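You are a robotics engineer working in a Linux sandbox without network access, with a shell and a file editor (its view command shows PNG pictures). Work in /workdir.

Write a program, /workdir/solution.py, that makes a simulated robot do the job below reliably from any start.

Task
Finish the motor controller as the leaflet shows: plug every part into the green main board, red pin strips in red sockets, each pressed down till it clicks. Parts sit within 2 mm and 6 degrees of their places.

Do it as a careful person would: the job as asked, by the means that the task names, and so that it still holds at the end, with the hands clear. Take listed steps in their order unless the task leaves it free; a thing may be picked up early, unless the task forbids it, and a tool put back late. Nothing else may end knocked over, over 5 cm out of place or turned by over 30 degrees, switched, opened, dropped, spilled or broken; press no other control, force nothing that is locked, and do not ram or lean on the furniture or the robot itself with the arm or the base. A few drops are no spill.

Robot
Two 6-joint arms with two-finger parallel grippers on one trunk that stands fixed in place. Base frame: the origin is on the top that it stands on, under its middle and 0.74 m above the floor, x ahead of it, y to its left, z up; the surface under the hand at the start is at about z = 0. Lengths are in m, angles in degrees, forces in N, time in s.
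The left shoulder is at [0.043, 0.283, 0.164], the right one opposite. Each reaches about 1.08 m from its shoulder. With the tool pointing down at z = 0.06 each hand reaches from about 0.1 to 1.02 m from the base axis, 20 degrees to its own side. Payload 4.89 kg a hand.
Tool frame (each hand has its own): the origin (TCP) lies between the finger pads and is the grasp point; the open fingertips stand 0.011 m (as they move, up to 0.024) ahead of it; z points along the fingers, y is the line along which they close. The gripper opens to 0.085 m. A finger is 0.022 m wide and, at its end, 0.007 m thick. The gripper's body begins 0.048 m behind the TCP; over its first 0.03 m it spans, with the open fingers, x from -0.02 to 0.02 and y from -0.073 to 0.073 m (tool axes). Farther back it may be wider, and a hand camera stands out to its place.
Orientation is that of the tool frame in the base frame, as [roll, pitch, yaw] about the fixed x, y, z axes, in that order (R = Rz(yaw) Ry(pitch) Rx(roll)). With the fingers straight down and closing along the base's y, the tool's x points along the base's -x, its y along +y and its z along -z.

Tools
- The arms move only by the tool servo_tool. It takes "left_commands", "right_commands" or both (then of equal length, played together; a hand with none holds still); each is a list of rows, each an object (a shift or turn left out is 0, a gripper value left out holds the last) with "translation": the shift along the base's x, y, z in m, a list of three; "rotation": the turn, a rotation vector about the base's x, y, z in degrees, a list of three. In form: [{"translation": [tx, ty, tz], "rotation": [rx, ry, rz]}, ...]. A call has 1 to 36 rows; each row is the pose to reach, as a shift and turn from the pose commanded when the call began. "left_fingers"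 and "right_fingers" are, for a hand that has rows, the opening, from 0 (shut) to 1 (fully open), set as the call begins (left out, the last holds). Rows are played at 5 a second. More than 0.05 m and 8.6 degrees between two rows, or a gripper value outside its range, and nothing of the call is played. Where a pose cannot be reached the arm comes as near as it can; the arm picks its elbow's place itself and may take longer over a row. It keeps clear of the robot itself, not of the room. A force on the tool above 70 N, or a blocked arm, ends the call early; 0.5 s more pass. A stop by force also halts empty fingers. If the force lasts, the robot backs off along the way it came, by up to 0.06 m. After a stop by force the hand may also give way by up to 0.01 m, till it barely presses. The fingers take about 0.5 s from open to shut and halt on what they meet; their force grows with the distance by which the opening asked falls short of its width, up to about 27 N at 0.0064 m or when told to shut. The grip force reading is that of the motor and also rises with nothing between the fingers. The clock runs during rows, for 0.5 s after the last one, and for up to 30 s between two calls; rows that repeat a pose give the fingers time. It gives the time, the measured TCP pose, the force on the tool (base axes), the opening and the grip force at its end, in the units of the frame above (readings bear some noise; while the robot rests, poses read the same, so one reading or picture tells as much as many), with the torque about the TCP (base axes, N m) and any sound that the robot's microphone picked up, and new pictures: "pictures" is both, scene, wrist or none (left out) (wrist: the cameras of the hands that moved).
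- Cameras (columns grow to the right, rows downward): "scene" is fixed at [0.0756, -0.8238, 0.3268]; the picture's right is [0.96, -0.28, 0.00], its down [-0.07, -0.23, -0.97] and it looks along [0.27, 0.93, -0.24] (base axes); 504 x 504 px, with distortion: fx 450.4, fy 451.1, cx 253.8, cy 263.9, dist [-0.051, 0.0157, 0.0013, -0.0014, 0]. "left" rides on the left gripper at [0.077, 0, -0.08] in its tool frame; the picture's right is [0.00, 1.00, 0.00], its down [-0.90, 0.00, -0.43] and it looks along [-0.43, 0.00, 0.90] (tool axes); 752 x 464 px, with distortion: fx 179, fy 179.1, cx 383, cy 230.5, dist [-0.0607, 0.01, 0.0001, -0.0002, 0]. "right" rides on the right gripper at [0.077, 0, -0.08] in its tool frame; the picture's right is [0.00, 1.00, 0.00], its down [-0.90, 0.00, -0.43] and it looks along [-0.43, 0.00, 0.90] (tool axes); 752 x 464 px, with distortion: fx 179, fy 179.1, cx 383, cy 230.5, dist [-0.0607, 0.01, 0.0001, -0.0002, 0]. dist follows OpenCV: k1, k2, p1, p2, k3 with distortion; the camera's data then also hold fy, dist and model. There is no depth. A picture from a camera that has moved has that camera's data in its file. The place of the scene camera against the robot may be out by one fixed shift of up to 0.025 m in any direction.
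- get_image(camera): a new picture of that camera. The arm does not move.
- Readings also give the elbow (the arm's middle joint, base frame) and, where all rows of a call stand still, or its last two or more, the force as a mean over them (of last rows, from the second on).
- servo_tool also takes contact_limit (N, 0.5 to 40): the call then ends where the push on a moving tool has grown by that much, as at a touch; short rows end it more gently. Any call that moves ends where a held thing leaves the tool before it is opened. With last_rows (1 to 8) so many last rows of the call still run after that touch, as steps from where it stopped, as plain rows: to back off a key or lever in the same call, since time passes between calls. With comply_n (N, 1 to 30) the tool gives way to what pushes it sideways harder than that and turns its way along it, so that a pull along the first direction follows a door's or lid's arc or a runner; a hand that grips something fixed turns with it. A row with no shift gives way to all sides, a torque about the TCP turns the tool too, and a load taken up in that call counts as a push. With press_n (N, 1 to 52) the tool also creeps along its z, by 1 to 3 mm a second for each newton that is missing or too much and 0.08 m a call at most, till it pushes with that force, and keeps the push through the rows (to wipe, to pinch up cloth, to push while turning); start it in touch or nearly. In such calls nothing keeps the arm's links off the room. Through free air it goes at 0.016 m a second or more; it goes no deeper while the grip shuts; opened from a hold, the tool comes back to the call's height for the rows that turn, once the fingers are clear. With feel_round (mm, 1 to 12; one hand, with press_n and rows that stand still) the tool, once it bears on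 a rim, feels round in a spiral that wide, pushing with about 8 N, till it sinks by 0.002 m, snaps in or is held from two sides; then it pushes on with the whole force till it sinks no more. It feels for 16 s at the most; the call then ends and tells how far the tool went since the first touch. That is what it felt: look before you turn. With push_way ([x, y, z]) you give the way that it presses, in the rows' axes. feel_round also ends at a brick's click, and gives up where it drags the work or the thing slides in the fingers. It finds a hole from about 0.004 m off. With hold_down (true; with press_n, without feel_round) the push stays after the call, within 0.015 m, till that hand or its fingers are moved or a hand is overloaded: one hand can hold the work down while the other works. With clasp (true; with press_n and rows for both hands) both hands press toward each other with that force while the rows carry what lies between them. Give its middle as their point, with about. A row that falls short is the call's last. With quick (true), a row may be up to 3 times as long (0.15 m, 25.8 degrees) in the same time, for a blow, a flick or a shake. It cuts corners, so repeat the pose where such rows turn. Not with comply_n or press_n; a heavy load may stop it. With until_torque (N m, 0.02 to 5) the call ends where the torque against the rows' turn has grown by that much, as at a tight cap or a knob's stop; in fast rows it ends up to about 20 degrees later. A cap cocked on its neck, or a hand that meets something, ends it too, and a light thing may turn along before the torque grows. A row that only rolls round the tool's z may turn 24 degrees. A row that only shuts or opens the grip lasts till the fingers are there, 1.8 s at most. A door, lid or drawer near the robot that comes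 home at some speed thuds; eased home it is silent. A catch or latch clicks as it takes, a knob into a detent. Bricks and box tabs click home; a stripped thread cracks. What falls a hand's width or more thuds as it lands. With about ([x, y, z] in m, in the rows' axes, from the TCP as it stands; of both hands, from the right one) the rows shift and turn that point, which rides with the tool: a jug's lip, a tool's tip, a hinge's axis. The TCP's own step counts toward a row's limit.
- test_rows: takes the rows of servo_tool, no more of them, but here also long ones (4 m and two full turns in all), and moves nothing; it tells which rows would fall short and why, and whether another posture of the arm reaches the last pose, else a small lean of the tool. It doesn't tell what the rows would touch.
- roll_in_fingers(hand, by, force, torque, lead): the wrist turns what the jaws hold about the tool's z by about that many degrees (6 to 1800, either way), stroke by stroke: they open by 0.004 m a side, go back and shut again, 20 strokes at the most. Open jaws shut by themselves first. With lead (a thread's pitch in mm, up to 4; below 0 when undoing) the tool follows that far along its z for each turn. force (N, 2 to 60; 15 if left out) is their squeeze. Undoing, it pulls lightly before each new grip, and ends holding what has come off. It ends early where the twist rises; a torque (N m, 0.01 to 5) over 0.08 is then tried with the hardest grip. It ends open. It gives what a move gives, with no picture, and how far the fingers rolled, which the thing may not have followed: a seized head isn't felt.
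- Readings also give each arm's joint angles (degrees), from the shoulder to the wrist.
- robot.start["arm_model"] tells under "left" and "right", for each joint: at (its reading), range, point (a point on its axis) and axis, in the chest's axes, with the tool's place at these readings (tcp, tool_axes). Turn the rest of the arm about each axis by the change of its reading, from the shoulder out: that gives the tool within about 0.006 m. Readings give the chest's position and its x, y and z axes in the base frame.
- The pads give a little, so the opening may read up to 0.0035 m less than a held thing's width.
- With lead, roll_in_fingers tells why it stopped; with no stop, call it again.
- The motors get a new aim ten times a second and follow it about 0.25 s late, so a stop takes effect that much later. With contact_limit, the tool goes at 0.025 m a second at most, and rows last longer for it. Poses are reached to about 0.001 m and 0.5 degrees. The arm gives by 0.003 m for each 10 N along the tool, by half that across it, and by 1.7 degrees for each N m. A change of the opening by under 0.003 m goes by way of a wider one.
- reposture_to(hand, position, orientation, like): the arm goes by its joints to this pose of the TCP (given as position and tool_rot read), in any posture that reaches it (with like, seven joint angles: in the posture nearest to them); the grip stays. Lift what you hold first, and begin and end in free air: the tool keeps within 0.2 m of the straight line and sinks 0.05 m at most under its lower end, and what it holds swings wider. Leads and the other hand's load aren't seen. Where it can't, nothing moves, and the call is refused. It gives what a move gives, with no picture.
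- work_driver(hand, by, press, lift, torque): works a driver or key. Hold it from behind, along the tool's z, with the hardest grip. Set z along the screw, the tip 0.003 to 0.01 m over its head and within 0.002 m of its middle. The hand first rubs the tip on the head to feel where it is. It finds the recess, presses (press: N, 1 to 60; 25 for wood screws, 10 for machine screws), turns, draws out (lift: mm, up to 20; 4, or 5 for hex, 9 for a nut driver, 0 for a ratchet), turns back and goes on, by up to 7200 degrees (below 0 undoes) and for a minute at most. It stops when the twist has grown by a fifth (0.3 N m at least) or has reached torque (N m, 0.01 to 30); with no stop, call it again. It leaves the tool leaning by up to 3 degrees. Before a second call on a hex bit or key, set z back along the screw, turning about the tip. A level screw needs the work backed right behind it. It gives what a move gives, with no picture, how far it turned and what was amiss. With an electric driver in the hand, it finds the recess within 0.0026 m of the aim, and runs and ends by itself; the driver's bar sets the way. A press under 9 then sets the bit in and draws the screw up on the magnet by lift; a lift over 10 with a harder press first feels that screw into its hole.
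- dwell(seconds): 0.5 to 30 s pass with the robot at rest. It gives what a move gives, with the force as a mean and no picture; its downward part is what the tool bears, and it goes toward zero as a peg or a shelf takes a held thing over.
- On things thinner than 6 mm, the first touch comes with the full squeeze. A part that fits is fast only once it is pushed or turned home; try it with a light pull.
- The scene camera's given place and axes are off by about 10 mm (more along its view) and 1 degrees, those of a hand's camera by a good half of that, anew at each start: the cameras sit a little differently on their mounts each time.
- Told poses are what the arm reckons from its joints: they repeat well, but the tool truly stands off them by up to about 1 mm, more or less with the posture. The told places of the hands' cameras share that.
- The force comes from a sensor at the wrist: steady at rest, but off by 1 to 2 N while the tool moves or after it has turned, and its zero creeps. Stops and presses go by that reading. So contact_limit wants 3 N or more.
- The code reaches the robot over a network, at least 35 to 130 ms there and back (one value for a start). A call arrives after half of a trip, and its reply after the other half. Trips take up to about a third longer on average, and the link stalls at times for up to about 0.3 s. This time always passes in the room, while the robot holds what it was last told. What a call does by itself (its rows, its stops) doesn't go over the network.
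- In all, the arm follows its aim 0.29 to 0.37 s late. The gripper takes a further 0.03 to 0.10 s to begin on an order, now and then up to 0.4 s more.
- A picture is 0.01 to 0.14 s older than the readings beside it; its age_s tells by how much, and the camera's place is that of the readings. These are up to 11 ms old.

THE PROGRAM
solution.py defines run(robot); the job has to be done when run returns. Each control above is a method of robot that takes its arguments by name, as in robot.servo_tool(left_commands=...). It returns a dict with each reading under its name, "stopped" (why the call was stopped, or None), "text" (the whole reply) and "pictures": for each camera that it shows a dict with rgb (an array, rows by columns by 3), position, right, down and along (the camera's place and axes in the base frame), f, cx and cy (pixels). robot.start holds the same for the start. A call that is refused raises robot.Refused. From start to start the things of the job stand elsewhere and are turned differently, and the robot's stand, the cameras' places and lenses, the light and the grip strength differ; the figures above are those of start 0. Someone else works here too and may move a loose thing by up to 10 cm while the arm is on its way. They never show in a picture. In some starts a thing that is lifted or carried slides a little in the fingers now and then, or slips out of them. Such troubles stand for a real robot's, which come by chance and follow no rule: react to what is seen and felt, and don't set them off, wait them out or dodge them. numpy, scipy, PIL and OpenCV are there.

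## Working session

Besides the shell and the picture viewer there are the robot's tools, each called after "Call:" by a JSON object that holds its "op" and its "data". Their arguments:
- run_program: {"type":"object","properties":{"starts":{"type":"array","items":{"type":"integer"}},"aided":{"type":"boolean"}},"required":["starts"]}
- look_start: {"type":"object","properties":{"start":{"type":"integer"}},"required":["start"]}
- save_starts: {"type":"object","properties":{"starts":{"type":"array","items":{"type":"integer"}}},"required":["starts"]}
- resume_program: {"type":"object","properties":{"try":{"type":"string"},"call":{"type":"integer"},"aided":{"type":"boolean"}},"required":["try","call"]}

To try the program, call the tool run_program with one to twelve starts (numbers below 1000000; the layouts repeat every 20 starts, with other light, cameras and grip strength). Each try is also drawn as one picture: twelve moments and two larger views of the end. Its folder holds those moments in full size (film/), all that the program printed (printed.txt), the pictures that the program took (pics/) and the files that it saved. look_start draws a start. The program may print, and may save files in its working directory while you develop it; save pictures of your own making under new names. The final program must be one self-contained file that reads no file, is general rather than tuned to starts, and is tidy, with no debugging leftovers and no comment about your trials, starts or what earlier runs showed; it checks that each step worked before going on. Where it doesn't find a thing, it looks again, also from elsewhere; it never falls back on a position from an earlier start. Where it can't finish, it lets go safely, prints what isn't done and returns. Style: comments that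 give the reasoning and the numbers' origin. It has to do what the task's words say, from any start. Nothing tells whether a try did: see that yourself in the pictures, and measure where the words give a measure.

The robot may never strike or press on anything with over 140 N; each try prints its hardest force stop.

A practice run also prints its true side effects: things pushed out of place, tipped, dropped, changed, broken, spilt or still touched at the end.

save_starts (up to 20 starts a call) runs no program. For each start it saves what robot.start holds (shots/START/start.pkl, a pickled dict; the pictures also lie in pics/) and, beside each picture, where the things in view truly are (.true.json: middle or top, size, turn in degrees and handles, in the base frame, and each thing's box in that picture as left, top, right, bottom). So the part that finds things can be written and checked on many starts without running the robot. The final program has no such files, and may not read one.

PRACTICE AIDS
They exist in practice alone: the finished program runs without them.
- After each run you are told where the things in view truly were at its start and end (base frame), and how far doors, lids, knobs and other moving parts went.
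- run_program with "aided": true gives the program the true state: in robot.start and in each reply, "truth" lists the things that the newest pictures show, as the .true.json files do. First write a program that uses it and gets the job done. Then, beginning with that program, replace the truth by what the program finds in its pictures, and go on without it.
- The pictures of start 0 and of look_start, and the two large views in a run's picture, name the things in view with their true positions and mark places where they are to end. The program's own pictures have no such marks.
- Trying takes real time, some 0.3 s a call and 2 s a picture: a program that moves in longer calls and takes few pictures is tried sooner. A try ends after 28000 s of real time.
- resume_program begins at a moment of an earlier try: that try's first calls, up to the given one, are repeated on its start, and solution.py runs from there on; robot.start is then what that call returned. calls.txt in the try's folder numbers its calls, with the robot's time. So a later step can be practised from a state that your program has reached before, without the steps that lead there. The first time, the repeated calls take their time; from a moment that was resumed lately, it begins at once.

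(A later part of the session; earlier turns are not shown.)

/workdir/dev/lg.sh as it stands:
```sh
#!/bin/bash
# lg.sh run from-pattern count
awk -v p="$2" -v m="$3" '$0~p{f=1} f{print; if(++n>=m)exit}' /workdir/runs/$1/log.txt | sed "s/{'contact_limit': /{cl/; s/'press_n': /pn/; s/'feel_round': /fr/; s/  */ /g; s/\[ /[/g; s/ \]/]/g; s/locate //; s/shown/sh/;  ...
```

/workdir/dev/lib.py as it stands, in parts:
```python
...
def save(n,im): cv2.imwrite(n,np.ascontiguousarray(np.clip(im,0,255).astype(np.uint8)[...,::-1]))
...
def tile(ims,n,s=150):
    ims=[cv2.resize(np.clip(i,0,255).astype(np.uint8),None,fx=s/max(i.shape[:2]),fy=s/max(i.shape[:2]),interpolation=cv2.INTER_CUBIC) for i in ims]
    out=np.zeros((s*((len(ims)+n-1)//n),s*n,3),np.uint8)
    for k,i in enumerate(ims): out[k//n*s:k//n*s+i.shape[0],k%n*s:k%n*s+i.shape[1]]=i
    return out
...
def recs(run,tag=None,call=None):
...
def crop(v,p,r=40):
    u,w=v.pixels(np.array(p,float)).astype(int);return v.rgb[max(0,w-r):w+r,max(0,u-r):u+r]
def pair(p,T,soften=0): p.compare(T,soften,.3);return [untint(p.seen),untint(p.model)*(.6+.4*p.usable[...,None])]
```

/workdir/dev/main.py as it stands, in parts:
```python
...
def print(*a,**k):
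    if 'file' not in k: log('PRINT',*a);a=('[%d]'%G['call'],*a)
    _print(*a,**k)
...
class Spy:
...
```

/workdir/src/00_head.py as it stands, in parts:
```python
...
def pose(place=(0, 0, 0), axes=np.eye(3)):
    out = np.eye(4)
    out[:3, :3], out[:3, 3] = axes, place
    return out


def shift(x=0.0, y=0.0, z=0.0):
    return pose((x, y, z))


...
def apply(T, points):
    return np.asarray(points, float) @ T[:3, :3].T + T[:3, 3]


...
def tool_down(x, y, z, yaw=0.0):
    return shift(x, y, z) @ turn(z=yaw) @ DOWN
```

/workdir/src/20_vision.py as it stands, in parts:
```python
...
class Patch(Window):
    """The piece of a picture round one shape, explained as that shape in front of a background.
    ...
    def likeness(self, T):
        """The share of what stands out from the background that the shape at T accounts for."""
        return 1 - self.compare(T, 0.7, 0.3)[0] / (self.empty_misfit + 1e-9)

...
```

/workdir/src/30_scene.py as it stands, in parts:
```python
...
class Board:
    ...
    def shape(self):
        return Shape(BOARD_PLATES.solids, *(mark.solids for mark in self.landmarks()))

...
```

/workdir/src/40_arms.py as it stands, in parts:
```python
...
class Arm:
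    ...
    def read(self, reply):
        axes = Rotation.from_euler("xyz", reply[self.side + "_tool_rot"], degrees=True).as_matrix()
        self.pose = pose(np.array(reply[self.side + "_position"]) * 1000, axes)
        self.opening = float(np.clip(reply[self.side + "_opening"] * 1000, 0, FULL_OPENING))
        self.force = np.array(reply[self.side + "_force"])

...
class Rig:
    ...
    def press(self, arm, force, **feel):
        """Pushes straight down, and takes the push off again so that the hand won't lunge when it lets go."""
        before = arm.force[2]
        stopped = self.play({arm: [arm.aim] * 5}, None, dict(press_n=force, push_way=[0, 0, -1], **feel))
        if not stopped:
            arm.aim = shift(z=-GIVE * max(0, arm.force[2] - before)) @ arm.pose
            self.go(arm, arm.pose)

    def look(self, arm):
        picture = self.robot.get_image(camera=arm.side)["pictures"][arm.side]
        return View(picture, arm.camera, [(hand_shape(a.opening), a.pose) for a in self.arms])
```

View /workdir/runs/016_start4/film.png

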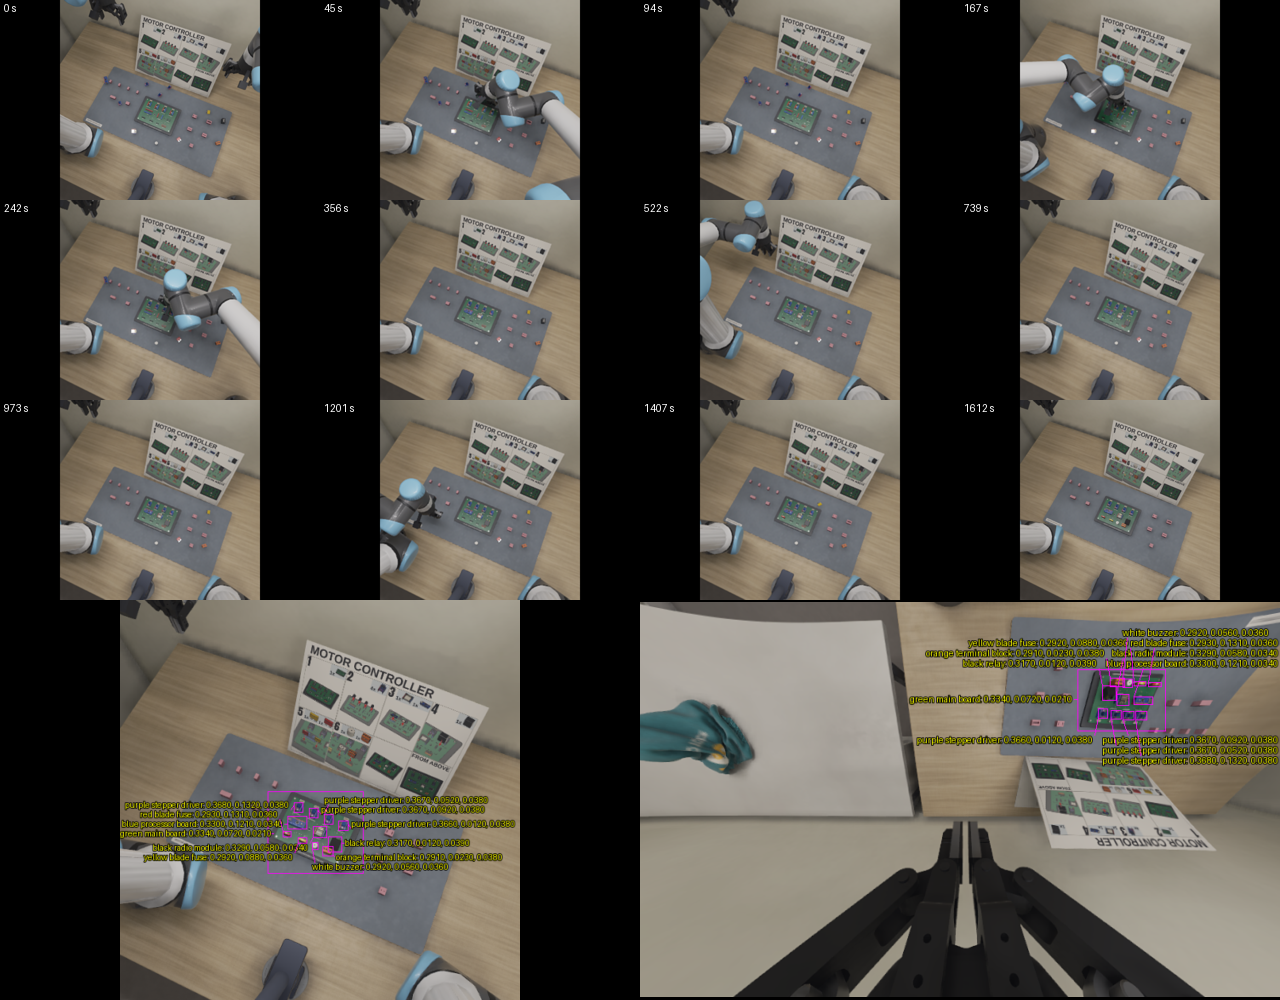

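```bash
cd /workdir; cat > dev/t15.py <<'E'
exec(open('/workdir/dev/lib.py').read())
ims=[]
for c,a,tr in recs('016_start18','locate',[211,255,299]):
    v,k,g,th=a[:4];p=Patch(v,k.shape,g,th,5);ims+=[crop(v,apply(g,k.shape.middle),50)]+pair(p,g);print(c,p.likeness(g),p.empty_misfit)
for c,a,tr in list(recs('016_start4','identify',[242,246]))[:5:4]:
    for v in a[0]: ims.append(crop(v,[317,12,39],50))
for c,a,tr in recs('016_start15','board',[222,768]):
    ims.append(a[0][0].rgb[:,150:614])
save('o.png',tile(ims,6,210))
for c,a,tr in list(recs('016_start18','locate'))[-1:]:
    for t in tr: print(t['name'],t['centre'],t['tilt'],t['foot_top_z'])
E
python3 dev/t15.py; dev/lg.sh 016_start15 "^.21[0-9]" 16 200
```

```text
211 -0.07131928718064362 2.2872657508687926
255 -0.021707106229041262 2.4594445795873017
299 0.6421841950502247 1.8438424743504838
green main board [0.237, -0.145, 0.021] 0 [0.008, 0.033]
purple stepper driver [0.199, -0.152, 0.038] 0 [0.027, 0.048]
purple stepper driver [0.253, -0.212, 0.038] 0 [0.027, 0.048]
purple stepper driver [0.226, -0.182, 0.038] 0 [0.027, 0.048]
purple stepper driver [0.172, -0.123, 0.038] 0 [0.027, 0.048]
blue processor board [0.273, -0.178, 0.034] 0 [0.027, 0.041]
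black radio module [0.231, -0.131, 0.035] 2 [0.028, 0.042]
black relay [0.2, -0.097, 0.043] 3 [0.027, 0.06]
red blade fuse [0.307, -0.16, 0.038] 9 [0.027, 0.049]
yellow blade fuse [0.279, -0.129, 0.038] 1 [0.028, 0.047]
orange terminal block [0.234, -0.08, 0.038] 0 [0.027, 0.049]
white buzzer [0.258, -0.103, 0.036] 0 [0.027, 0.044]
grey work mat [0.325, -0.12, 0.013] 0 [0.0, 0.027]
motor controller leaflet [0.613, -0.096, 0.133] 0 [0.0, 0.265]
[214 393] identify [426. -167.8 16.] red blade fuse like 0.85 [424.8 -161.5 9.9] h20.6 l86.6 TRUE d[-1. 0.5 -0.1] y20 t86
[214 393] identify [439.2 -137.5 16.] yellow blade fuse like 0.83 [441.7 -130.3 9.9] h166.2 l86.6 TRUE d[-2. 1.5 -0.1] y-14 t86
[214 393] for_lump Rx19/45[0. 4.9 0.6] (-5.4)
[216 402] pick like 0.82 [-0.5 0.3 0.] [0.2 0.1 -0.5] TRUE d[-1. 0.5 -0.1] y20 t86 h21 l87
[217 404] r {cl5} [430.6 -176.7 33.1] F [-0.1, 0.4, 0.2] op 26.8 
[218 405] r [430.6 -176.9 33.2] F [-0.9, 0.3, 0.2] op 19.2 
[220 407] check_load like 0.33 [0. -0.3 0.1] [-0.2 -0.3 0.1] TRUE d[-1. 0.3 0.6] y21 t86 h20 l87
[220 407] for_load Rx19/45[0. 5.1 1.] (-1.4)
[222 412] PRINT red blade fuse: the main board isn't in sight
[224 418] r {cl4} [287.4 -20.7 33.4] F [-0.4, 0.7, -0.1] op 19.2 
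[239 433] board [329.9 129.8 33.3] h-90.2 l0.8
[239 433] stock 14 mat [326.6 129.9 -0.] h-89.6 l0.0 leaf [522. 76. 0.] h2.0 l60.0
[244 445] identify [276.5 -18.2 16.] red blade fuse like 0.13 REJECTED
[244 445] identify [306.7 11.6 16.] buzzer like 0.85 [302. 5.5 14.] h166.6 l0.0 TRUE d[-2. 0.5 0.5] y-180 t0
[248 452] identify [372.2 -3.4 16.] terminal block like 0.86 [369.8 -6.5 14.] h-178.9 l0.0 TRUE d[-1.8 0.5 0.2] y-179 t0
[252 459] identify [440.2 -136.6 16.] yellow blade fuse like 0.84 [441.9 -130.2 9.9] h-13.4 l86.6 TRUE d[-2.1 1.4 -0.1] y-14 t86
```

View /workdir/o.png

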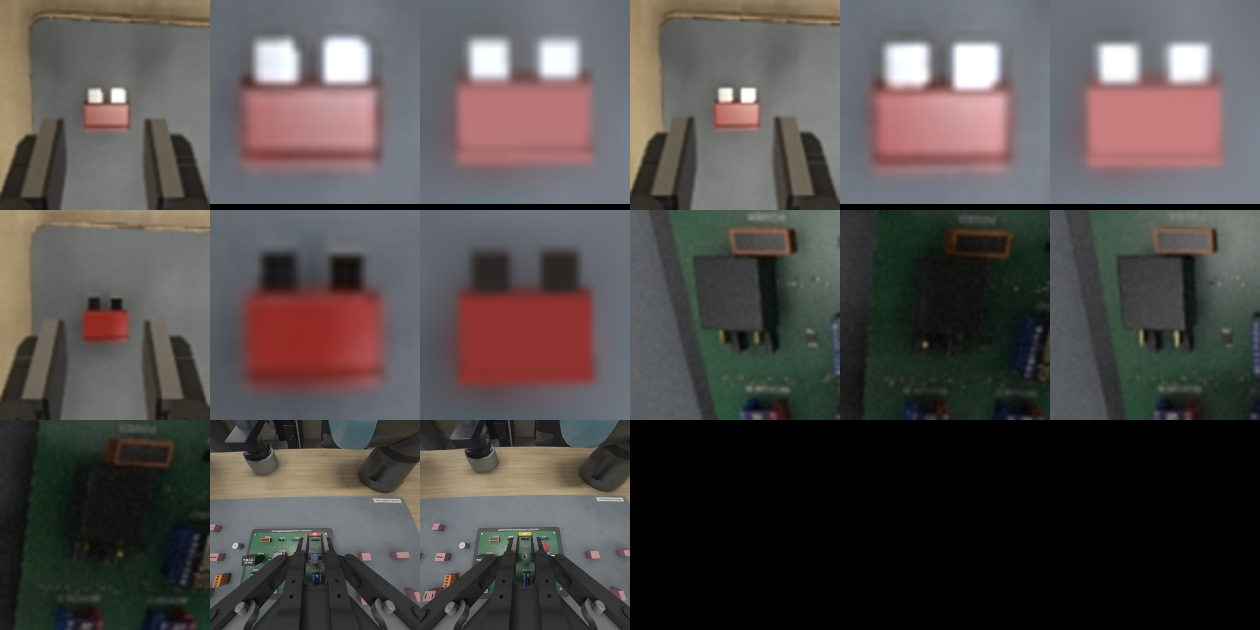

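```bash
cd /workdir; dev/lg.sh 016_start0 "FILL yellow" 48 170 | grep -v "stock\|board \["; for r in runs/01[1-6]_start*; do grep -B2 "slipped out" $r/log.txt 2>/dev/null | cut -c1-170 | sed "s/  */ /g"; done
```

```text
[215 411] FILL yellow blade fuse (-16, -42)
[220 420] identify [316.3 -336.4 16.] yellow blade fuse like 0.03 REJECTED
[224 427] identify [206.2 -310.8 16.] terminal block like 0.78 [207.1 -313.2 14.] h-76.1 l0.0 TRUE d[-0.1 -0.8 0.2] y-76 t0
[229 439] identify [197.3 39.1 16.] buzzer like -0.31 REJECTED
[229 439] identify [195.6 70.7 16.] buzzer like -0.50 REJECTED
[229 439] identify [196.5 55. 16.] buzzer like -0.57 REJECTED
[233 454] identify [200.3 67.5 16.] buzzer like 0.03 REJECTED
[233 454] identify [187.5 71.4 16.] buzzer like -0.43 REJECTED
[233 454] identify [175.4 75. 16.] buzzer like -0.34 REJECTED
[251 487] identify [316.3 -335. 16.] yellow blade fuse like 0.78 [310.8 -336.9 9.9] h-109.0 l86.6 TRUE d[0.2 -1. -0.1] y71 t86
[251 487] for_lump Rx19/90[0. 1.5 -4.2] > Ly4/15[-4.1 0. 8.2] (-5.3)
[253 491] pick like 0.79 [0.3 0. 0.] [0. 0. -0.2] TRUE d[0.2 -1. -0.1] y71 t86 h-109 l87
[254 494] r {cl5} [305.7 -335.3 34.2] F [0.1, 0.3, 0.4] op 27.2 
[255 495] r [305.9 -335.4 35.3] F [-1.4, 0.6, 5.3] op 0.0 
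[255 495] PRINT yellow blade fuse: the fingers didn't get it as planned
[257 497] r [305.8 -335.4 35.7] F [0.3, -0.1, -0.3] op 2.8 ['the held thing left the tool']
[272 517] PRINT yellow blade fuse: there is no free way for the arm
[292 543] identify [316.4 -335.6 16.] yellow blade fuse like 0.70 [311. -336.8 9.9] h-109.2 l86.6 TRUE d[-0.1 -1.1 -0.1] y71 t86
[292 543] for_lump Rx19/90[0. 1.5 -4.2] > Ly4/15[-4.1 0. 8.2] (-5.7)
[294 547] pick like 0.82 [0.4 -0. 0.] [0. -0. -0.4] TRUE d[-0.1 -1.1 -0.1] y71 t86 h-109 l87
[295 550] r {cl5} [306.3 -335. 34.2] F [-0.2, 0.9, 0.2] op 26.9 
[296 551] r [306.3 -334.8 35.5] F [-1.4, 0.6, 4.6] op 0.0 
[296 551] PRINT yellow blade fuse: the fingers didn't get it as planned
[297 553] r [306.3 -334.8 35.8] F [0.0, -0.1, -0.4] op 2.8 ['the held thing left the tool']
[317 578] identify [316.4 -336.3 16.] yellow blade fuse like -0.03 REJECTED
[321 585] identify [206.5 -310.5 16.] terminal block like 0.85 [207.2 -313.1 14.] h-75.9 l0.0 TRUE d[-0.2 -0.9 0.2] y-76 t0
[326 596] identify [170.1 73.5 16.] buzzer like -0.10 REJECTED
[331 610] identify [167.1 -39. 16.] buzzer like -1.31 REJECTED
[331 610] identify [164.7 -76.9 16.] buzzer like -0.11 REJECTED
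[345 636] PRINT yellow blade fuse: there is no free way for the arm
[365 662] identify [209.8 -315.1 16.] terminal block like 0.83 [207.2 -313.1 14.] h-76.2 l0.0 TRUE d[-0.2 -0.9 0.2] y-76 t0
[369 668] identify [316.6 -336. 16.] yellow blade fuse like 0.07 REJECTED
[374 679] identify [190.6 32.2 16.] buzzer like -0.04 REJECTED
[374 679] identify [194.3 46.8 16.] buzzer like -0.53 REJECTED
[374 679] identify [198.1 61.5 16.] buzzer like -0.31 REJECTED
[378 694] identify [200.4 68.8 16.] buzzer like -0.34 REJECTED
[149 255] for_load Lx25/0[-0. -1.4 -1.1] (-0.3)
[150 260] l [345.3 245.1 96.6] F [-2.3, -0.9, -1.6] op 0.0 ['stopped in row 25 (left hand): the held thing left the tool']
[150 260] PRINT radio module: the radio module slipped out of the fingers
--
[794 1558] r [265.7 -21.2 33.5] F [-0.4, -0.3, 2.9] op 19.2 
[795 1559] r [265.7 -21.2 86.7] F [-0.4, -0.2, 0.2] op 0.0 ['stopped in row 4 (right hand): the held thing left the tool']
[795 1559] PRINT yellow blade fuse: the yellow blade fuse slipped out of the fingers
--
[907 1755] l {'contact_limit': 5} [368.6 -5.9 43.6] F [0.3, 0.0, -0.6] op 28.9 
[908 1756] l [368.6 -5.9 43.6] F [0.8, -0.1, -0.4] op 21.2 
[909 1758] PRINT terminal block: the terminal block slipped out of the fingers
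[46 86] l {'contact_limit': 5} [319. 276.8 46.5] F [-0.1, -0.2, 0.1] op 16.7 
[47 87] l [318.9 276.8 46.6] F [0.0, -0.2, 0.2] op 9.2 
[48 88] PRINT stepper driver: the stepper driver slipped out of the fingers
--
[703 1352] for_load Rx19/90[-0. -0.6 -4.3] > Ly4/15[-4.1 0. 8.2] (-2.4)
[704 1357] r [441.9 -95.6 100.9] F [-3.1, 1.6, -2.0] op 0.0 ['stops so far: 2, the hardest at 70 N', 'stopped in row 18 (right hand): the held thing left the tool']
[704 1357] PRINT yellow blade fuse: the yellow blade fuse slipped out of the fingers
```

```bash
cd /workdir; cat dev/t9.py; cat > dev/t15.py <<'E'
exec(open('/workdir/dev/lib.py').read())
for c,a,tr in recs('016_start0','locate',[253]):
    v,k,g,th=a[:4];print(g);print(v.hands[1][1], v.hands[1][1]@shift(z=30))
    print([t for t in tr if 'yellow' in t['name']])
E
python3 dev/t15.py; grep -h -A4 "for_lump.*x19/" runs/01[1-6]*/log.txt | grep -v "pick like\|^--" | cut -c1-110 | sed "s/  */ /g" | head -50
```

```text
# offline planner test on the 20 layouts
exec(open('/workdir/dev/lib.py').read())
import json
def kind_of(t): return next((k for k in KINDS if k.name in t['name']),None)
class R: pass
def layout(s,A=[]):
    th={}
    for f in glob.glob(f'/workdir/shots/{s}/pics/*.true.json'):
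        for t in json.load(open(f))['things']: th[(t['name'],tuple(t['centre']))]=t
    th=list(th.values());r=R();r.start=pickle.load(open(f'/workdir/shots/{s}/start.pkl','rb'))
    global Album;Album=lambda:None
    b=Bench(Rig(r));g=lambda w:next((t for t in th if w in t['name']),None);c=lambda t:np.array(t['centre'])*1e3
    L=g('leaflet');b.leaflet=shift(c(L)[0]-96,c(L)[1])@turn(z=L['yaw']+90)@turn(y=-60);M=g('work mat')
    b.mat=shift(*(c(M)[:2] if M else (375,c(L)[1])))@turn(z=M['yaw'] if M else -90);B=g('main');b.board.pose=shift(*c(B)[:2],SOCKET_TOP)@turn(z=B['yaw'])
    b.walls=Boxes([(KEEP_OUT,pose()),(LEAFLET,b.leaflet)])
    for t in th:
        if k:=kind_of(t):
            T=shift(*c(t))@turn(z=t['yaw'])@turn(x=t['tilt'])@shift(*-k.shape.middle);T=shift(z=max(t['foot_top_z'][0]*1e3,ground_height(b.things(),c(t)))-k.shape.foot(T))@T;b.lumps.append(Lump(k,T))
    return b
def desc(c,P):
    f=c.grasp.frame;return '%s%s%.0f/%.0f'%(c.arm.side[0].upper(),'xyz'[abs(f[:3,1]).argmax()],c.grasp.width,tilt(P@f))
if __name__=='__main__':
  for s in map(int,sys.argv[1:]):
    b=layout(s);print(s,end=': ');t0=time.time()
    for site in b.board.sites:
        l=[l for l in b.lumps if l.kind is site.kind][0];p=Planner(b,site);c=p.for_lump(l);txt='NONE'
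        if c:
            txt=desc(c,l.pose);d=c
            while d.taker:
                try: p.meeting({d.arm:d.tool,d.taker.arm:d.taker.tool})
                except Trouble: txt+='NOMEET'
                d=d.taker;txt+='>'+desc(d,pose())
            txt+='(%.1f)'%c.score
        if not c or (c.score<-1.6 or lean(l.pose)>50) and not("fuse" in l.kind.name and c.score>-4.9 and c.taker) or len(sys.argv)<4: print(site.kind.name[:3],txt,end=' ')
        b.lumps.remove(l);site.filled=True
    print('t%.0f'%(time.time()-t0))
[[  -0.33    0.06    0.94  310.76]
 [  -0.95   -0.02   -0.32 -336.91]
 [   0.     -1.      0.06    9.85]
 [   0.      0.      0.      1.  ]]
[[  -0.94    0.32    0.06  303.5 ]
 [   0.32    0.95   -0.02 -334.9 ]
 [  -0.06    0.     -1.     62.6 ]
 [   0.      0.      0.      1.  ]] [[  -0.94    0.32    0.06  305.15]
 [   0.32    0.95   -0.02 -335.41]
 [  -0.06    0.     -1.     32.65]
 [   0.      0.      0.      1.  ]]
[{'name': 'yellow blade fuse', 'centre': [0.314, -0.339, 0.01], 'size': [0.019, 0.005, 0.019], 'yaw': 71.0, 'tilt': 86, 'foot_top_z': [0.007, 0.014]}]
[203 399] for_lump Rx19/90[-0. -0.1 -4.2] > Ly4/15[-4.1 0. 8.2] (-4.4)
[206 407] r {'contact_limit': 5} [ 214. -148.1 34.3] F [0.0, -0.5, -0.4] op 27.3 
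[207 409] r [ 213.9 -148. 35.3] F [-0.5, -0.8, 4.4] op 0.0 
[207 409] PRINT red blade fuse: the fingers didn't get it as planned
[262 495] for_lump Rx19/90[ 0. 0.1 -4.2] > Ly4/15[-4.1 0. 8.2] (-4.4)
[265 503] r {'contact_limit': 5} [ 213.9 -148.4 33.9] F [0.9, -0.1, 0.4] op 27.3 
[266 505] r [ 213.8 -148.4 35.5] F [-1.2, -1.2, 5.4] op 0.0 
[266 505] PRINT red blade fuse: the fingers didn't get it as planned
[323 598] for_lump Lx19/90[ 0. 0.1 -4.2] > Ry4/15[4.3 0. 7.7] (-4.6)
[327 613] l {'contact_limit': 5} [ 214.7 -147.7 33.9] F [-0.5, -0.5, 0.5] op 26.9 
[328 615] l [ 214.7 -148. 35.9] F [-1.1, 0.0, 5.4] op 0.0 
[328 615] PRINT red blade fuse: the fingers didn't get it as planned
[349 645] for_lump Rx19/90[-0. -0.1 -4.2] > Ly4/15[-4.1 0. 8.2] (-4.3)
[352 654] r {'contact_limit': 5} [ 192.2 -134.1 34.2] F [0.7, 0.3, 0.2] op 26.5 
[353 655] r [ 192.5 -134.1 35.5] F [0.2, -1.0, 4.9] op 0.0 
[353 655] PRINT yellow blade fuse: the fingers didn't get it as planned
[374 684] for_lump Rx19/90[-0. -0.1 -4.2] > Ly4/15[-4.1 0. 8.2] (-4.3)
[377 694] r {'contact_limit': 5} [ 191.9 -133.1 34.2] F [0.5, 0.0, -0.5] op 26.9 
[378 696] r [ 192. -133.3 35.3] F [-0.6, -0.6, 4.3] op 0.0 
[378 696] PRINT yellow blade fuse: the fingers didn't get it as planned
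[254 467] for_lump Rx19/90[-0. -0.1 -4.2] > Ly4/15[-4.1 0. 8.2] (-4.3)
[257 476] r {'contact_limit': 5} [ 467.1 -189.8 34.2] F [-0.2, 0.5, -0.1] op 27.3 
[258 477] r [ 467.2 -189.9 34.7] F [-0.2, -0.3, 2.0] op 18.7 
[260 478] locate check_load like 0.59 shown 0.97 raw [-1.9 0.5 0.6] [-0.1 6.1 0.4] -> [-0. 0.4 -2.4] T
[296 539] for_lump Rx19/90[ 0. 0.1 -4.2] > Ly4/15[ 4.1 -0. 8.2] (-4.3)
[300 551] r {'contact_limit': 5} [443.6 39.1 33.8] F [0.4, -0.2, 0.0] op 26.8 
[301 552] r [443.7 39.1 34.1] F [0.3, 0.0, 0.7] op 19.1 
[303 554] locate check_load like 0.33 shown 0.94 raw [-0.5 -1.1 0. ] [ 0.2 -0.4 -0.4] -> [-0. -1.1 -0.6] T
[339 614] for_lump Rx19/90[ 0. 0.1 -4.2] > Ly4/15[-4.3 0. 7.7] (-4.3)
[343 626] r {'contact_limit': 5} [441.9 41.1 33.7] F [0.8, 0.3, -0.1] op 27.3 
[344 627] r [442.3 40.6 34. ] F [0.7, 0.3, 0.1] op 18.7 
[346 629] locate check_load like 0.64 shown 0.96 raw [-0.2 0.7 0.1] [-0.1 -0.3 0.1] -> [ 0. 0.7 -0.3] T
[382 687] for_lump Rx19/90[-0. -0.1 -4.2] > Ly4/15[4.3 0. 7.7] (-4.3)
[386 699] r {'contact_limit': 5} [442.3 40.8 34. ] F [0.1, 0.1, 0.3] op 26.8 
[387 700] r [442.1 41. 35.8] F [-1.3, 0.1, 4.6] op 0.0 
[387 700] PRINT red blade fuse: the fingers didn't get it as planned
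[408 729] for_lump Rx19/90[-0. -0.1 -4.2] > Ly4/15[-4.1 0. 8.2] (-4.4)
[411 736] r {'contact_limit': 5} [ 492.4 -125.2 34.1] F [0.0, -0.2, 0.2] op 26.8 
[412 738] r [ 492.6 -124.9 35.7] F [-0.8, -0.6, 4.5] op 0.0 
[412 738] PRINT yellow blade fuse: the fingers didn't get it as planned
[433 766] for_lump Rx19/90[-0. -0.1 -4.2] > Ly4/15[-4.1 0. 8.2] (-4.4)
[435 772] PRINT yellow blade fuse: it no longer lies where it was
[450 790] board [284.2 89.3 33.3] h-171.3 l0.1
[450 790] stock 18 mat [377.1 139.4 -0. ] h-89.0 l0.0 leaf [574. 130. 0.] h0.0 l60.0
[455 800] for_lump Rx19/90[ 0. 0.1 -4.2] > Ly4/15[-4.1 0. 8.2] (-4.4)
[458 808] r {'contact_limit': 5} [ 492.9 -124.4 33.9] F [0.3, -0.3, -0.2] op 26.8 
[459 810] r [ 493.1 -124.5 35.6] F [-0.7, -0.7, 4.8] op 0.0 
[459 810] PRINT yellow blade fuse: the fingers didn't get it as planned
[189 360] for_lump Rx19/90[ 0. 1.5 -2.7] > Ly4/15[ 4. -0. 8.6] (-5.3)
[192 370] r {'contact_limit': 5} [ 334.4 -150.5 32.6] F [0.0, -0.1, 0.2] op 27.2 
```

```bash
cd /workdir; grep -A4 "for_lump.*x19/" runs/01[4-6]*/log.txt | grep -v "^--\|check_load\|PRINT" | sed "s/  */ /g; s/runs.//; s/.log.txt//; s/TRUE.*//" | cut -c1-125 | grep -A3 "for_lump.*\(1\.5 \|/45\)" | grep -v "^--"; diff <(cat src/*.py | md5sum) /dev/null; ls -l src; ls -ld runs/016*
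```

```text
016_start0:[189 360] for_lump Rx19/90[ 0. 1.5 -2.7] > Ly4/15[ 4. -0. 8.6] (-5.3)
016_start0-[191 367] pick like 0.64 [-0.4 -0.1 0. ] [ 0. -0. -1.6] 
016_start0-[192 370] r {'contact_limit': 5} [ 334.4 -150.5 32.6] F [0.0, -0.1, 0.2] op 27.2 
016_start0-[193 371] r [ 334.6 -150.5 32.9] F [0.9, 0.0, 1.4] op 19.3 
016_start0:[251 487] for_lump Rx19/90[ 0. 1.5 -4.2] > Ly4/15[-4.1 0. 8.2] (-5.3)
016_start0-[253 491] pick like 0.79 [0.3 0. 0. ] [ 0. 0. -0.2] 
016_start0-[254 494] r {'contact_limit': 5} [ 305.7 -335.3 34.2] F [0.1, 0.3, 0.4] op 27.2 
016_start0-[255 495] r [ 305.9 -335.4 35.3] F [-1.4, 0.6, 5.3] op 0.0 
016_start0:[292 543] for_lump Rx19/90[ 0. 1.5 -4.2] > Ly4/15[-4.1 0. 8.2] (-5.7)
016_start0-[294 547] pick like 0.82 [ 0.4 -0. 0. ] [ 0. -0. -0.4] 
016_start0-[295 550] r {'contact_limit': 5} [ 306.3 -335. 34.2] F [-0.2, 0.9, 0.2] op 26.9 
016_start0-[296 551] r [ 306.3 -334.8 35.5] F [-1.4, 0.6, 4.6] op 0.0 
016_start0:[400 738] for_lump Rx19/90[-0. -1.5 -4.2] > Ly4/15[-4.1 0. 8.2] (-5.3)
016_start0-[402 742] pick like 0.78 [0.4 0. 0. ] [ 0. 0. -0.7] 
016_start0-[403 745] r {'contact_limit': 5} [ 306. -335.4 34.5] F [0.1, -0.3, 0.7] op 26.9 
016_start0-[404 746] r [ 305.9 -335.2 35.3] F [-1.1, 0.3, 4.3] op 0.0 
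016_start15:[214 393] for_lump Rx19/45[0. 4.9 0.6] (-5.4)
016_start15-[216 402] pick like 0.82 [-0.5 0.3 0. ] [ 0.2 0.1 -0.5] 
016_start15-[217 404] r {'contact_limit': 5} [ 430.6 -176.7 33.1] F [-0.1, 0.4, 0.2] op 26.8 
016_start15-[218 405] r [ 430.6 -176.9 33.2] F [-0.9, 0.3, 0.2] op 19.2 
016_start15:[275 500] for_lump Rx19/90[ 0. 1.5 -2.7] > Ly4/15[ 4. -0. 8.6] (-5.3)
016_start15-[277 506] pick like 0.71 [ 0.2 -0.3 0. ] [-0. 0.1 -1. ] 
016_start15-[278 508] r {'contact_limit': 5} [267.6 -21.5 33.1] F [0.3, -0.3, 0.1] op 26.8 
016_start15-[279 510] r [267.6 -21.5 33.6] F [-0.4, 0.5, 2.2] op 18.9 
016_start15:[760 1498] for_lump Rx19/45[0. 4.9 0.6] (-5.2)
016_start15-[762 1504] pick like 0.82 [-0.4 0.7 0. ] [ 0.2 -0. -0.7] 
016_start15-[763 1507] r {'contact_limit': 5} [ 437.5 -145.2 33.2] F [-0.2, -1.1, -0.3] op 26.8 
016_start15-[764 1508] r [ 437.5 -145.4 33.6] F [0.5, -1.5, 1.1] op 19.2 
016_start15:[790 1547] for_lump Rx19/90[ 0. 1.5 -5.8] > Ly4/15[ 4.5 -0. 6.7] (-5.1)
016_start15-[792 1554] pick like 0.81 [ 0.3 -0.1 0. ] [ 0. -0. 0.2] 
016_start15-[793 1556] r {'contact_limit': 5} [265.7 -21.2 32.8] F [-0.8, 0.2, 1.0] op 26.4 
016_start15-[794 1558] r [265.7 -21.2 33.5] F [-0.4, -0.3, 2.9] op 19.2 
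016_start15:[846 1635] for_lump Rx19/90[-0. -1.5 -5.8] > Ly4/15[ 4.5 -0. 6.7] (-5.1)
016_start15-[848 1642] pick like 0.80 [0.3 0.3 0. ] [ 0. 0.1 -0.8] 
016_start15-[849 1644] r {'contact_limit': 5} [265.1 -9.2 32.8] F [0.2, -0.9, 1.2] op 26.8 
016_start15-[850 1646] r [265.1 -9. 33.2] F [0.2, 0.6, 1.1] op 19.2 
016_start18:[209 409] for_lump Rx19/90[-0. -1.5 -2.7] > Ly4/30[ 5.6 -0. 8.6] (-5.4)
016_start18-[211 415] pick like 0.03 [0.4 0.6 0. ] [ 0. 0. -1.1] 
016_start18-[226 431] board [ 236.9 -145.6 33.7] h132.0 l0.8
016_start18-[226 431] stock 24 mat [ 326.3 -119.9 -0. ] h-89.7 l0.0 leaf [518. -98. 0.] h-1.0 l60.0
016_start18:[231 444] for_lump Rx19/90[-0. -1.5 -2.8] > Ly4/30[ 5.6 -0. 8.6] (-5.4)
016_start18-[233 450] pick like 0.05 [-0.2 0. 0. ] [-0.1 -0. -0.4] 
016_start18-[248 466] board [ 237.9 -145.1 33.7] h131.9 l0.2
016_start18-[248 466] stock 24 mat [ 326.3 -119.9 -0. ] h-89.7 l0.0 leaf [518. -98. 0.] h-1.0 l60.0
016_start18:[253 476] for_lump Rx19/90[-0. -1.5 -2.7] > Ly4/30[ 5.6 -0. 8.6] (-5.8)
016_start18-[255 482] pick like 0.06 [0.3 0.6 0. ] [-0. 0. -1.3] 
016_start18-[270 498] board [ 237.8 -145.3 33.8] h131.9 l0.3
016_start18-[270 498] stock 13 mat [ 326.3 -119.9 -0. ] h-89.7 l0.0 leaf [518. -98. 0.] h-1.0 l60.0
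016_start18:[275 509] for_lump Rx19/90[-0. -1.5 -2.8] > Ly4/30[ 5.6 -0. 8.6] (-5.8)
016_start18-[277 514] pick like 0.09 [-0.2 -0.2 0. ] [-0. -0. -0.8] 
016_start18-[292 530] board [ 236.9 -145.5 33.7] h132.0 l0.8
016_start18-[292 530] stock 25 mat [ 326.3 -119.9 -0. ] h-89.7 l0.0 leaf [518. -98. 0.] h-1.0 l60.0
016_start18:[327 602] for_lump Rx19/45[-0. -4.9 0.6] (-5.0)
016_start18-[329 607] pick like 0.73 [ 1.2 -2. 0. ] [-0.2 -0.1 -0.2] 
016_start18-[330 610] r {'contact_limit': 5} [ 471.6 -117.4 33.6] F [-0.7, -1.2, 2.4] op 26.8 
016_start18-[331 611] r [ 471.6 -116.8 34.2] F [0.3, 1.2, 2.3] op 18.7 
016_start4:[666 1282] for_lump Rx19/90[-0. -1.5 -2.7] > Ly4/15[ 4. -0. 8.6] (-5.3)
016_start4-[667 1288] r [258.9 -75.5 62.5] F [1.4, -0.7, 0.2] op 26.9 ['stops so far: 2, the hardest at 70 N']
016_start4-[668 1288] pick like 0.56 [0. 0. 0.] [-0. -0. -1.1] 
016_start4-[669 1290] r {'contact_limit': 5} [259.2 -74.1 32.7] F [-0.1, 0.3, 0.3] op 26.9 ['stops so far: 2, the hardest at 
016_start4:[697 1342] for_lump Rx19/90[ 0. 1.5 -4.2] > Ly4/15[-4.1 0. 8.2] (-5.3)
016_start4-[698 1347] r [ 445.4 -143.2 62.5] F [3.1, -0.8, 0.7] op 26.9 ['stops so far: 2, the hardest at 70 N']
016_start4-[699 1347] pick like 0.62 [ 0.3 -0.2 0. ] [ 0. 0. -0.8] 
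016_start4-[700 1349] r {'contact_limit': 5} [ 445.3 -145.2 32.6] F [0.8, -0.1, -0.1] op 26.9 ['stops so far: 2, the hardest 
016_start4:[724 1384] for_lump Rx19/90[-0. -1.5 -5.8] > Ly4/15[ 4.5 -0. 6.7] (-5.1)
016_start4-[725 1395] r [442.6 -5.3 62.8] F [0.9, -0.7, 0.2] op 26.9 ['stops so far: 2, the hardest at 70 N']
016_start4-[726 1395] pick like 0.77 [ 0.3 -0. 0. ] [ 0. -0. 0.] 
016_start4-[727 1397] r {'contact_limit': 5} [441.6 -7. 32.7] F [0.3, 0.1, 0.4] op 26.9 ['stops so far: 2, the hardest at 70 
016_start4:[748 1427] for_lump Rx19/90[-0. -1.5 -5.8] > Ly4/15[ 4.5 -0. 6.7] (-5.1)
016_start4-[749 1432] r [441. 4.2 62.5] F [-3.6, 0.5, -1.3] op 26.9 ['stops so far: 2, the hardest at 70 N']
016_start4-[750 1432] pick like 0.80 [0.1 0.1 0. ] [ 0. 0. -0.4] 
016_start4-[751 1434] r {'contact_limit': 5} [439.6 2.7 32.8] F [0.3, 0.5, 0.6] op 26.9 ['stops so far: 2, the hardest at 70 
1d0
< 3d2d6481a05ef9f585f35213476f0247  -
total 108
-rw-r--r-- 1 agent agent  2514 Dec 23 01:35 00_head.py
-rw-r--r-- 1 agent agent  8610 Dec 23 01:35 10_shapes.py
-rw-r--r-- 1 agent agent  1630 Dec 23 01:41 15_kinds.py
-rw-r--r-- 1 agent agent 14986 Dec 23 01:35 20_vision.py
-rw-r--r-- 1 agent agent  6465 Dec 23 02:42 30_scene.py
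-rw-r--r-- 1 agent agent 14844 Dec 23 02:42 35_parts.py
-rw-r--r-- 1 agent agent  7800 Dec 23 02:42 40_arms.py
-rw-r--r-- 1 agent agent  6560 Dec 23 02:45 45_grasps.py
-rw-r--r-- 1 agent agent  8877 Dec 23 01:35 50_bench.py
-rw-r--r-- 1 agent agent  5643 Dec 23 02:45 55_planner.py
-rw-r--r-- 1 agent agent 10627 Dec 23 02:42 60_job.py
drwxr-xr-x 4 agent agent 4096 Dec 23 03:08 runs/016_start0
drwxr-xr-x 4 agent agent 4096 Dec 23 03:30 runs/016_start15
drwxr-xr-x 4 agent agent 4096 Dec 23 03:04 runs/016_start18
drwxr-xr-x 4 agent agent 4096 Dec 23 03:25 runs/016_start4
```

```bash
cd /workdir; cat dev/t3.py dev/t7.py; grep -h "feel_round" runs/01[1-6]*/log.txt | sed "s/.*op [0-9.]* //" | sed "s/the \(left\|right\) tool went since the first touch//" | cut -c1-260 | head -20; grep -h "press_n.: 30" runs/01[1-6]*/log.txt | grep -c snap;  grep -h "press_n.: 30" runs/01[1-6]*/log.txt | grep -vc snap
```

```text
exec(open('/workdir/dev/x.py').read())
A=Album();ims=[];rng=np.random.default_rng(0);t0=time.time()
for d in pickle.load(open('dev/close.pkl','rb')):
    t=d['t'];c=np.array(t['centre'])*1e3;S=[Sight(v,d['known']) for v in d['V']]
    l=A.identify(S,c+rng.normal(0,2,3),d['known']);dy=wrap(heading(l.pose)-t['yaw']);ok=l.kind is kind_of(t) and abs(lean(l.pose)-t['tilt'])<5 and (abs(dy)<4 or 'buz' in t['name'] or 'fuse' in t['name'] and abs(dy)>176)
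    rival=[f.misfit/A.fits[0][1].misfit for k,f in A.fits if k is not l.kind or apart(f.pose,l.pose)[1]>30][0]
    if not ok or A.like<.45 or rival<1.15 and not any(w in t['name'] for w in('fuse','buz')): print(d['s'],'%-22s'%t['name'],l.kind.name[:6],(l.place-c).round(1),'tilt %.0f/%d dyaw %.0f like %.2f rival %.2f'%(lean(l.pose),t['tilt'],dy,A.like,rival),'' if ok else 'BAD')
    if not ok:
        for v in d['V']:
            p=Patch(v,l.kind.shape,l.pose,d['known']);p.compare(l.pose,0,.3);ims+=[untint(p.seen),untint(p.model)]
print(time.time()-t0);save('/tmp/a.png',tile(ims,12,120))
exec(open('/workdir/dev/x.py').read())
A=Album()
for s in (1,5,6,8,9,18):
    o=scene7(s);t0=time.time();S=[Sight(v,o['known']) for v in o['S']];t1=time.time();L=o['known'][2][1]
    def wanted(p):
        q=apply(inv(L),p);return q[2]>0 or abs(q[1])>215
    H=A.hints(S,wanted);parts=[t for t in o['things'] if not any(w in t['name'] for w in ('main','leaflet','mat'))]
    print(s,len(H),'t %.1f %.1f'%(t1-t0,time.time()-t1),end=' | ')
    used=set()
    for t in parts:
        c=np.array(t['centre'])*1e3;k=kind_of(t);R=sorted(H,key=lambda h:-h.promise(k));i=[i for i,h in enumerate(R) if np.linalg.norm((h.place-c)[:2])<20]
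        used|={id(R[j]) for j in i}
        print('%s:%s'%(k.name[:3],'%d(%.1f,%.0f)'%(i[0],R[i[0]].odds.max(),np.linalg.norm((R[i[0]].place-c)[:2])) if i else 'MISS'),end=' ')
    print('\n    false',[(*h.place[:2].astype(int).tolist(),round(float(h.odds.max()),1)) for h in H if id(h) not in used][:6])
[': [-0.0015, 0.0005, -0.0055]', 'heard: snap', 'stopped in row 5 (left hand): it sank and bears again, or is held from two sides']
[': [-0.0019, 0.0, -0.0055]', 'heard: snap', 'stopped in row 5 (left hand): it sank and bears again, or is held from two sides']
[': [-0.0002, 0.0001, -0.0009]', 'heard: snap', 'stopped in row 5 (left hand): it sank and bears again, or is held from two sides']
[': [0.0003, 0.0, -0.003]', 'heard: snap', 'stopped in row 5 (left hand): it sank and bears again, or is held from two sides']
[': [0.0014, -0.0004, -0.0033]', 'stopped in row 5 (left hand): it sank and bears again, or is held from two sides']
[': [-0.0003, 0.0008, -0.0009]', 'heard: snap', 'stopped in row 5 (left hand): it sank and bears again, or is held from two sides']
[': [-0.0007, 0.0011, -0.0046]', 'heard: snap', 'stopped in row 5 (right hand): it sank and bears again, or is held from two sides']
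[': [-0.0007, 0.0017, -0.005]']
[': [-0.0005, 0.0002, -0.0008]', 'heard: snap', 'stopped in row 5 (right hand): it sank and bears again, or is held from two sides']
[': [0.0002, 0.0, -0.0008]', 'heard: snap', 'stopped in row 5 (right hand): it sank and bears again, or is held from two sides']
[': [-0.0003, 0.0003, -0.0008]', 'heard: snap', 'stopped in row 5 (left hand): it sank and bears again, or is held from two sides']
[': [-0.0005, -0.0004, -0.0034]', 'heard: snap', 'stopped in row 5 (left hand): it sank and bears again, or is held from two sides']
[': [0.0, -0.0023, -0.0028]', 'heard: snap', 'stopped in row 5 (right hand): it sank and bears again, or is held from two sides']
[': [0.0004, 0.0005, -0.0054]', 'heard: snap', 'stopped in row 5 (right hand): it sank and bears again, or is held from two sides']
[': [-0.0004, 0.0005, -0.0008]', 'heard: snap', 'stopped in row 5 (left hand): it sank and bears again, or is held from two sides']
[': [-0.0019, 0.0009, -0.0062]', 'heard: snap', 'stopped in row 5 (left hand): it sank and bears again, or is held from two sides']
[': [0.0001, 0.0006, -0.0009]', 'heard: snap', 'stopped in row 5 (left hand): it sank and bears again, or is held from two sides']
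[': [-0.0003, 0.0002, -0.0008]', 'heard: snap', 'stopped in row 5 (left hand): it sank and bears again, or is held from two sides']
[': [-0.0022, 0.0006, -0.005]', 'heard: snap', 'stopped in row 5 (left hand): it sank and bears again, or is held from two sides']
[': [0.0015, 0.0016, -0.0047]']
17
3
```

```bash
cd /workdir; python3 - <<'E'
import re,glob,numpy as np
n=0;rows=[]
for f in sorted(glob.glob('runs/016*/log.txt')):
    for l in open(f):
        if 'check_load' in l and 'TRUE' in l:
            v=[np.array(x.split(),float) for x in re.findall(r'\[([-\d. ]+)\]',l)]
            n+=1
            if abs(v[3]).max()>1.9 or abs(v[1][2])>1.9 or abs(v[2][1])>7: print(f[5:16],re.sub(' +',' ',l.strip()).replace('check_load ','')[:150])
print(n)
E
```

```text
016_start0/ [207 401] like 0.10 [ 0. -0.3 2. ] [-0.2 4.9 0. ] TRUE d[0.6 0.4 0.2] y-92 t1 h88 l0
016_start15 [68 122] like 0.63 [-0. -0.5 -2.2] [-0.3 1.7 0.2] TRUE d[-1.1 0.2 -0.7] y-90 t1 h-90 l0
016_start15 [852 1647] like 0.25 [ 0. -0.4 -2.9] [ 0.1 18.5 -0.2] TRUE d[ 1.9 -0.1 -0. ] y88 t86 h87 l87
016_start15 [862 1668] like 0.27 [0. 0.1 2.1] [-0.5 -0.8 0.1] TRUE d[0.3 1. 1.6] y-171 t50 h-171 l57
016_start15 [878 1692] like 0.07 [ 0. -0.3 -1.4] [ 0. 0.2 -0. ] TRUE d[ 0.6 -0.5 -2.2] y-177 t2 h51 l0
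016_start15 [948 1827] like -0.22 [-0. 0.7 2.5] [0.3 3.4 0. ] TRUE d[-0.9 0.8 1.5] y-90 t0 h-90 l1
016_start18 [169 309] like 0.55 [ 0. -0.4 -2. ] [-0.9 -1.9 1.1] TRUE d[-0. -0.1 -1. ] y132 t3 h132 l0
016_start18 [317 579] like -2.01 [-0. -0.3 -1.7] [-0.1 7.3 0. ] TRUE d[ 0.7 -0.6 0. ] y132 t1 h132 l0
016_start18 [333 612] like 0.46 [-0. 0.1 -0.8] [ 0.2 -1.6 -0.4] TRUE d[ 2.1 -0.3 -2.4] y-151 t86 h30 l87
016_start18 [335 617] like 0.74 [-0. -0.3 0.3] [ 0.3 0.3 -0.7] TRUE d[ 1.7 0.4 -2.4] y-47 t1 h132 l1
016_start18 [337 619] like 0.64 [-0. -0.1 0.6] [ 0.4 0.5 -0.7] TRUE d[ 2.3 0.3 -1.7] y-47 t1 h132 l1
016_start18 [370 674] like -0.32 [ 0. -1.2 -0.7] [-0.3 9.5 -0.1] TRUE d[0.6 0.7 0.5] y132 t0 h132 l0
016_start4/ [76 131] like 0.56 [0. 0.1 3.1] [-0.1 -0.4 0.2] TRUE d[ 0.7 -0.3 1.3] y-91 t1 h-91 l0
016_start4/ [134 230] like 0.52 [ 0. 0.3 -3.2] [-0.1 1.6 0.2] TRUE d[-1.4 -0.2 0.1] y-90 t2 h-91 l0
016_start4/ [136 232] like 0.29 [-0. 0.2 0.3] [-0.1 -0. 0.2] TRUE d[-0.9 0.7 3.3] y-90 t2 h-91 l0
016_start4/ [175 307] like 0.64 [-0. -0.8 -0.2] [-0.9 3.3 1.2] TRUE d[ 0.4 0.2 -2.2] y-156 t5 h-155 l0
016_start4/ [212 383] like 0.52 [ 0. -0.3 2.2] [-0.1 3.4 -0. ] TRUE d[ 1.2 -0.1 0.2] y-90 t1 h-91 l1
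016_start4/ [784 1488] like 0.38 [0. 0.2 0.6] [ 0.2 8.1 -0. ] TRUE d[ 1.3 -0.4 -0.6] y156 t2 h18 l0
141
```

```bash
cd /workdir; cat > dev/exp.py <<'E'
exec(open('/workdir/dev/main.py').read())
def run(robot):
    rig=Rig(Spy(robot));L,R=rig.arms
    def T(name,arm):
        rig.look(arm);t=[t for t in G['truth'] if name in t['name']]
        if not t: print(name,'unseen');return None
        t=t[0];print(name,t['centre'],t['yaw'],t['tilt'],t['foot_top_z']);return np.array(t['centre'])*1e3
    def at(p,z,dx=0,dy=0,yaw=0): return tool_down(p[0]+dx,p[1]+dy,z,yaw)
    rig.go(L,at((320,-160),130),opening=0);p=T('red blade',L)
    for f in (10,20,35):
        rig.go(L,at(p,82,yaw=-48));rig.go(L,at(p,69,yaw=-48),contact_limit=4);rig.press(L,f);print(f,L.pose[2,3],L.force,rig.clicks);rig.go(L,at(p,100,yaw=-48),at(p,130,20));T('red blade',L)
    p=T('relay',L)
    rig.go(L,L.rest)
    rig.go(R,at((490,-125),100),opening=0);p=T('yellow',R)
    for z,d in ((36.5,(-25,0)),(35.5,(0,25)),(34.5,(25,0))):
        rig.go(R,at(p,50));rig.go(R,at(p,z),contact_limit=10);print(R.pose[2,3],R.force)
        rig.go(R,at(p,z,*d),contact_limit=15);print(R.pose[:3,3],R.force);rig.go(R,at(p,60,*d),at(p,100,20));p=T('yellow',R)
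    rig.go(R,at(p,60,0,-22));rig.go(R,at(p,33.5,0,-22),contact_limit=4);rig.go(R,at(p,33.5,0,20),contact_limit=4);rig.go(R,at(p,100,0,20));T('yellow',R)
E
echo "exec(open('/workdir/dev/exp.py').read())" > solution.py
```

```text
(no output)
```

Call:
{"op": "resume_program", "data": {"try": "016_start18", "call": 322, "aided": true}}

```text
start 18: the program ran to its end; ended at 655 s after 44 calls; force stops 0; side effects: none; picture: runs/017_start18/film.png
truly, at the start (base frame, m): green main board middle [0.237, -0.145, 0.021], turned 132.0 degrees; purple stepper driver middle [0.441, 0.067, 0.019], turned -110.0 degrees; purple stepper driver middle [0.323, 0.01, 0.019], turned -90.0 degrees; purple stepper driver middle [0.438, 0.266, 0.011], turned 70.0 degrees; purple stepper driver middle [0.421, 0.207, 0.019], turned 65.0 degrees; blue processor board middle [0.401, -0.059, 0.015], turned 136.0 degrees; black radio module middle [0.475, 0.208, 0.015], turned 116.0 degrees; black relay middle [0.314, -0.478, 0.012], turned -35.0 degrees; red blade fuse middle [0.462, -0.42, 0.01], turned -177.0 degrees; yellow blade fuse middle [0.476, -0.126, 0.01], turned -151.0 degrees; orange terminal block middle [0.427, -0.167, 0.019], turned -145.0 degrees; white buzzer middle [0.419, -0.113, 0.017], turned -48.0 degrees; motor controller leaflet middle [0.613, -0.096, 0.133], turned -92.0 degrees; grey work mat middle [0.325, -0.12, 0.013], turned -90.0 degrees
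truly, at the end (base frame, m): green main board middle [0.237, -0.145, 0.021], turned 132.0 degrees; purple stepper driver middle [0.199, -0.152, 0.038], turned 132.0 degrees; purple stepper driver middle [0.253, -0.212, 0.038], turned 132.0 degrees; purple stepper driver middle [0.226, -0.182, 0.038], turned 132.0 degrees; purple stepper driver middle [0.172, -0.123, 0.038], turned 132.0 degrees; blue processor board middle [0.273, -0.178, 0.034], turned 132.0 degrees; black radio module middle [0.231, -0.131, 0.035], turned 132.0 degrees; black relay middle [0.2, -0.097, 0.043], turned 132.0 degrees; red blade fuse middle [0.307, -0.161, 0.036], turned 132.0 degrees; yellow blade fuse middle [0.469, -0.092, 0.01], turned -90.0 degrees; orange terminal block middle [0.427, -0.167, 0.019], turned -145.0 degrees; white buzzer middle [0.419, -0.113, 0.017], turned -48.0 degrees; motor controller leaflet middle [0.613, -0.096, 0.133], turned -92.0 degrees; grey work mat middle [0.325, -0.12, 0.013], turned -90.0 degrees
[2] red blade [0.306, -0.16, 0.038] 132.0 9 [0.027, 0.049]
[6] 10 69.9 [ 1.9 -0.5  1.6] 0
[8] red blade [0.307, -0.16, 0.037] 132.0 1 [0.027, 0.046]
[12] 20 69.3 [-0.1  0.7  5. ] 0
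[14] red blade [0.307, -0.16, 0.036] 132.0 0 [0.027, 0.046]
[18] 35 69.3 [-1.5  1.5  7.4] 0
[20] red blade [0.307, -0.161, 0.036] 132.0 0 [0.027, 0.046]
[21] relay [0.2, -0.097, 0.043] 132.0 3 [0.027, 0.06]
[24] yellow [0.476, -0.126, 0.01] -151.0 86 [0.007, 0.014]
[26] 37.5 [-0.9 -0.7  3. ]
[27] [ 450.1 -126.3   37.4] [-0.2  0.   2.2]
[29] yellow [0.476, -0.128, 0.01] -156.0 86 [0.007, 0.014]
[31] 37.3 [-1.1 -0.6  4.5]
[32] [ 476.  -121.1   37.7] [-0.1  3.5  4.6]
[34] yellow [0.476, -0.128, 0.01] -156.0 86 [0.007, 0.014]
[36] 37.8 [ 0.  -0.3  0.8]
[37] [ 501.3 -127.7   34.1] [-0.4  0.2  0. ]
[39] yellow [0.476, -0.128, 0.01] -156.0 86 [0.007, 0.014]
[44] yellow [0.469, -0.092, 0.01] -90.0 86 [0.007, 0.014]
```

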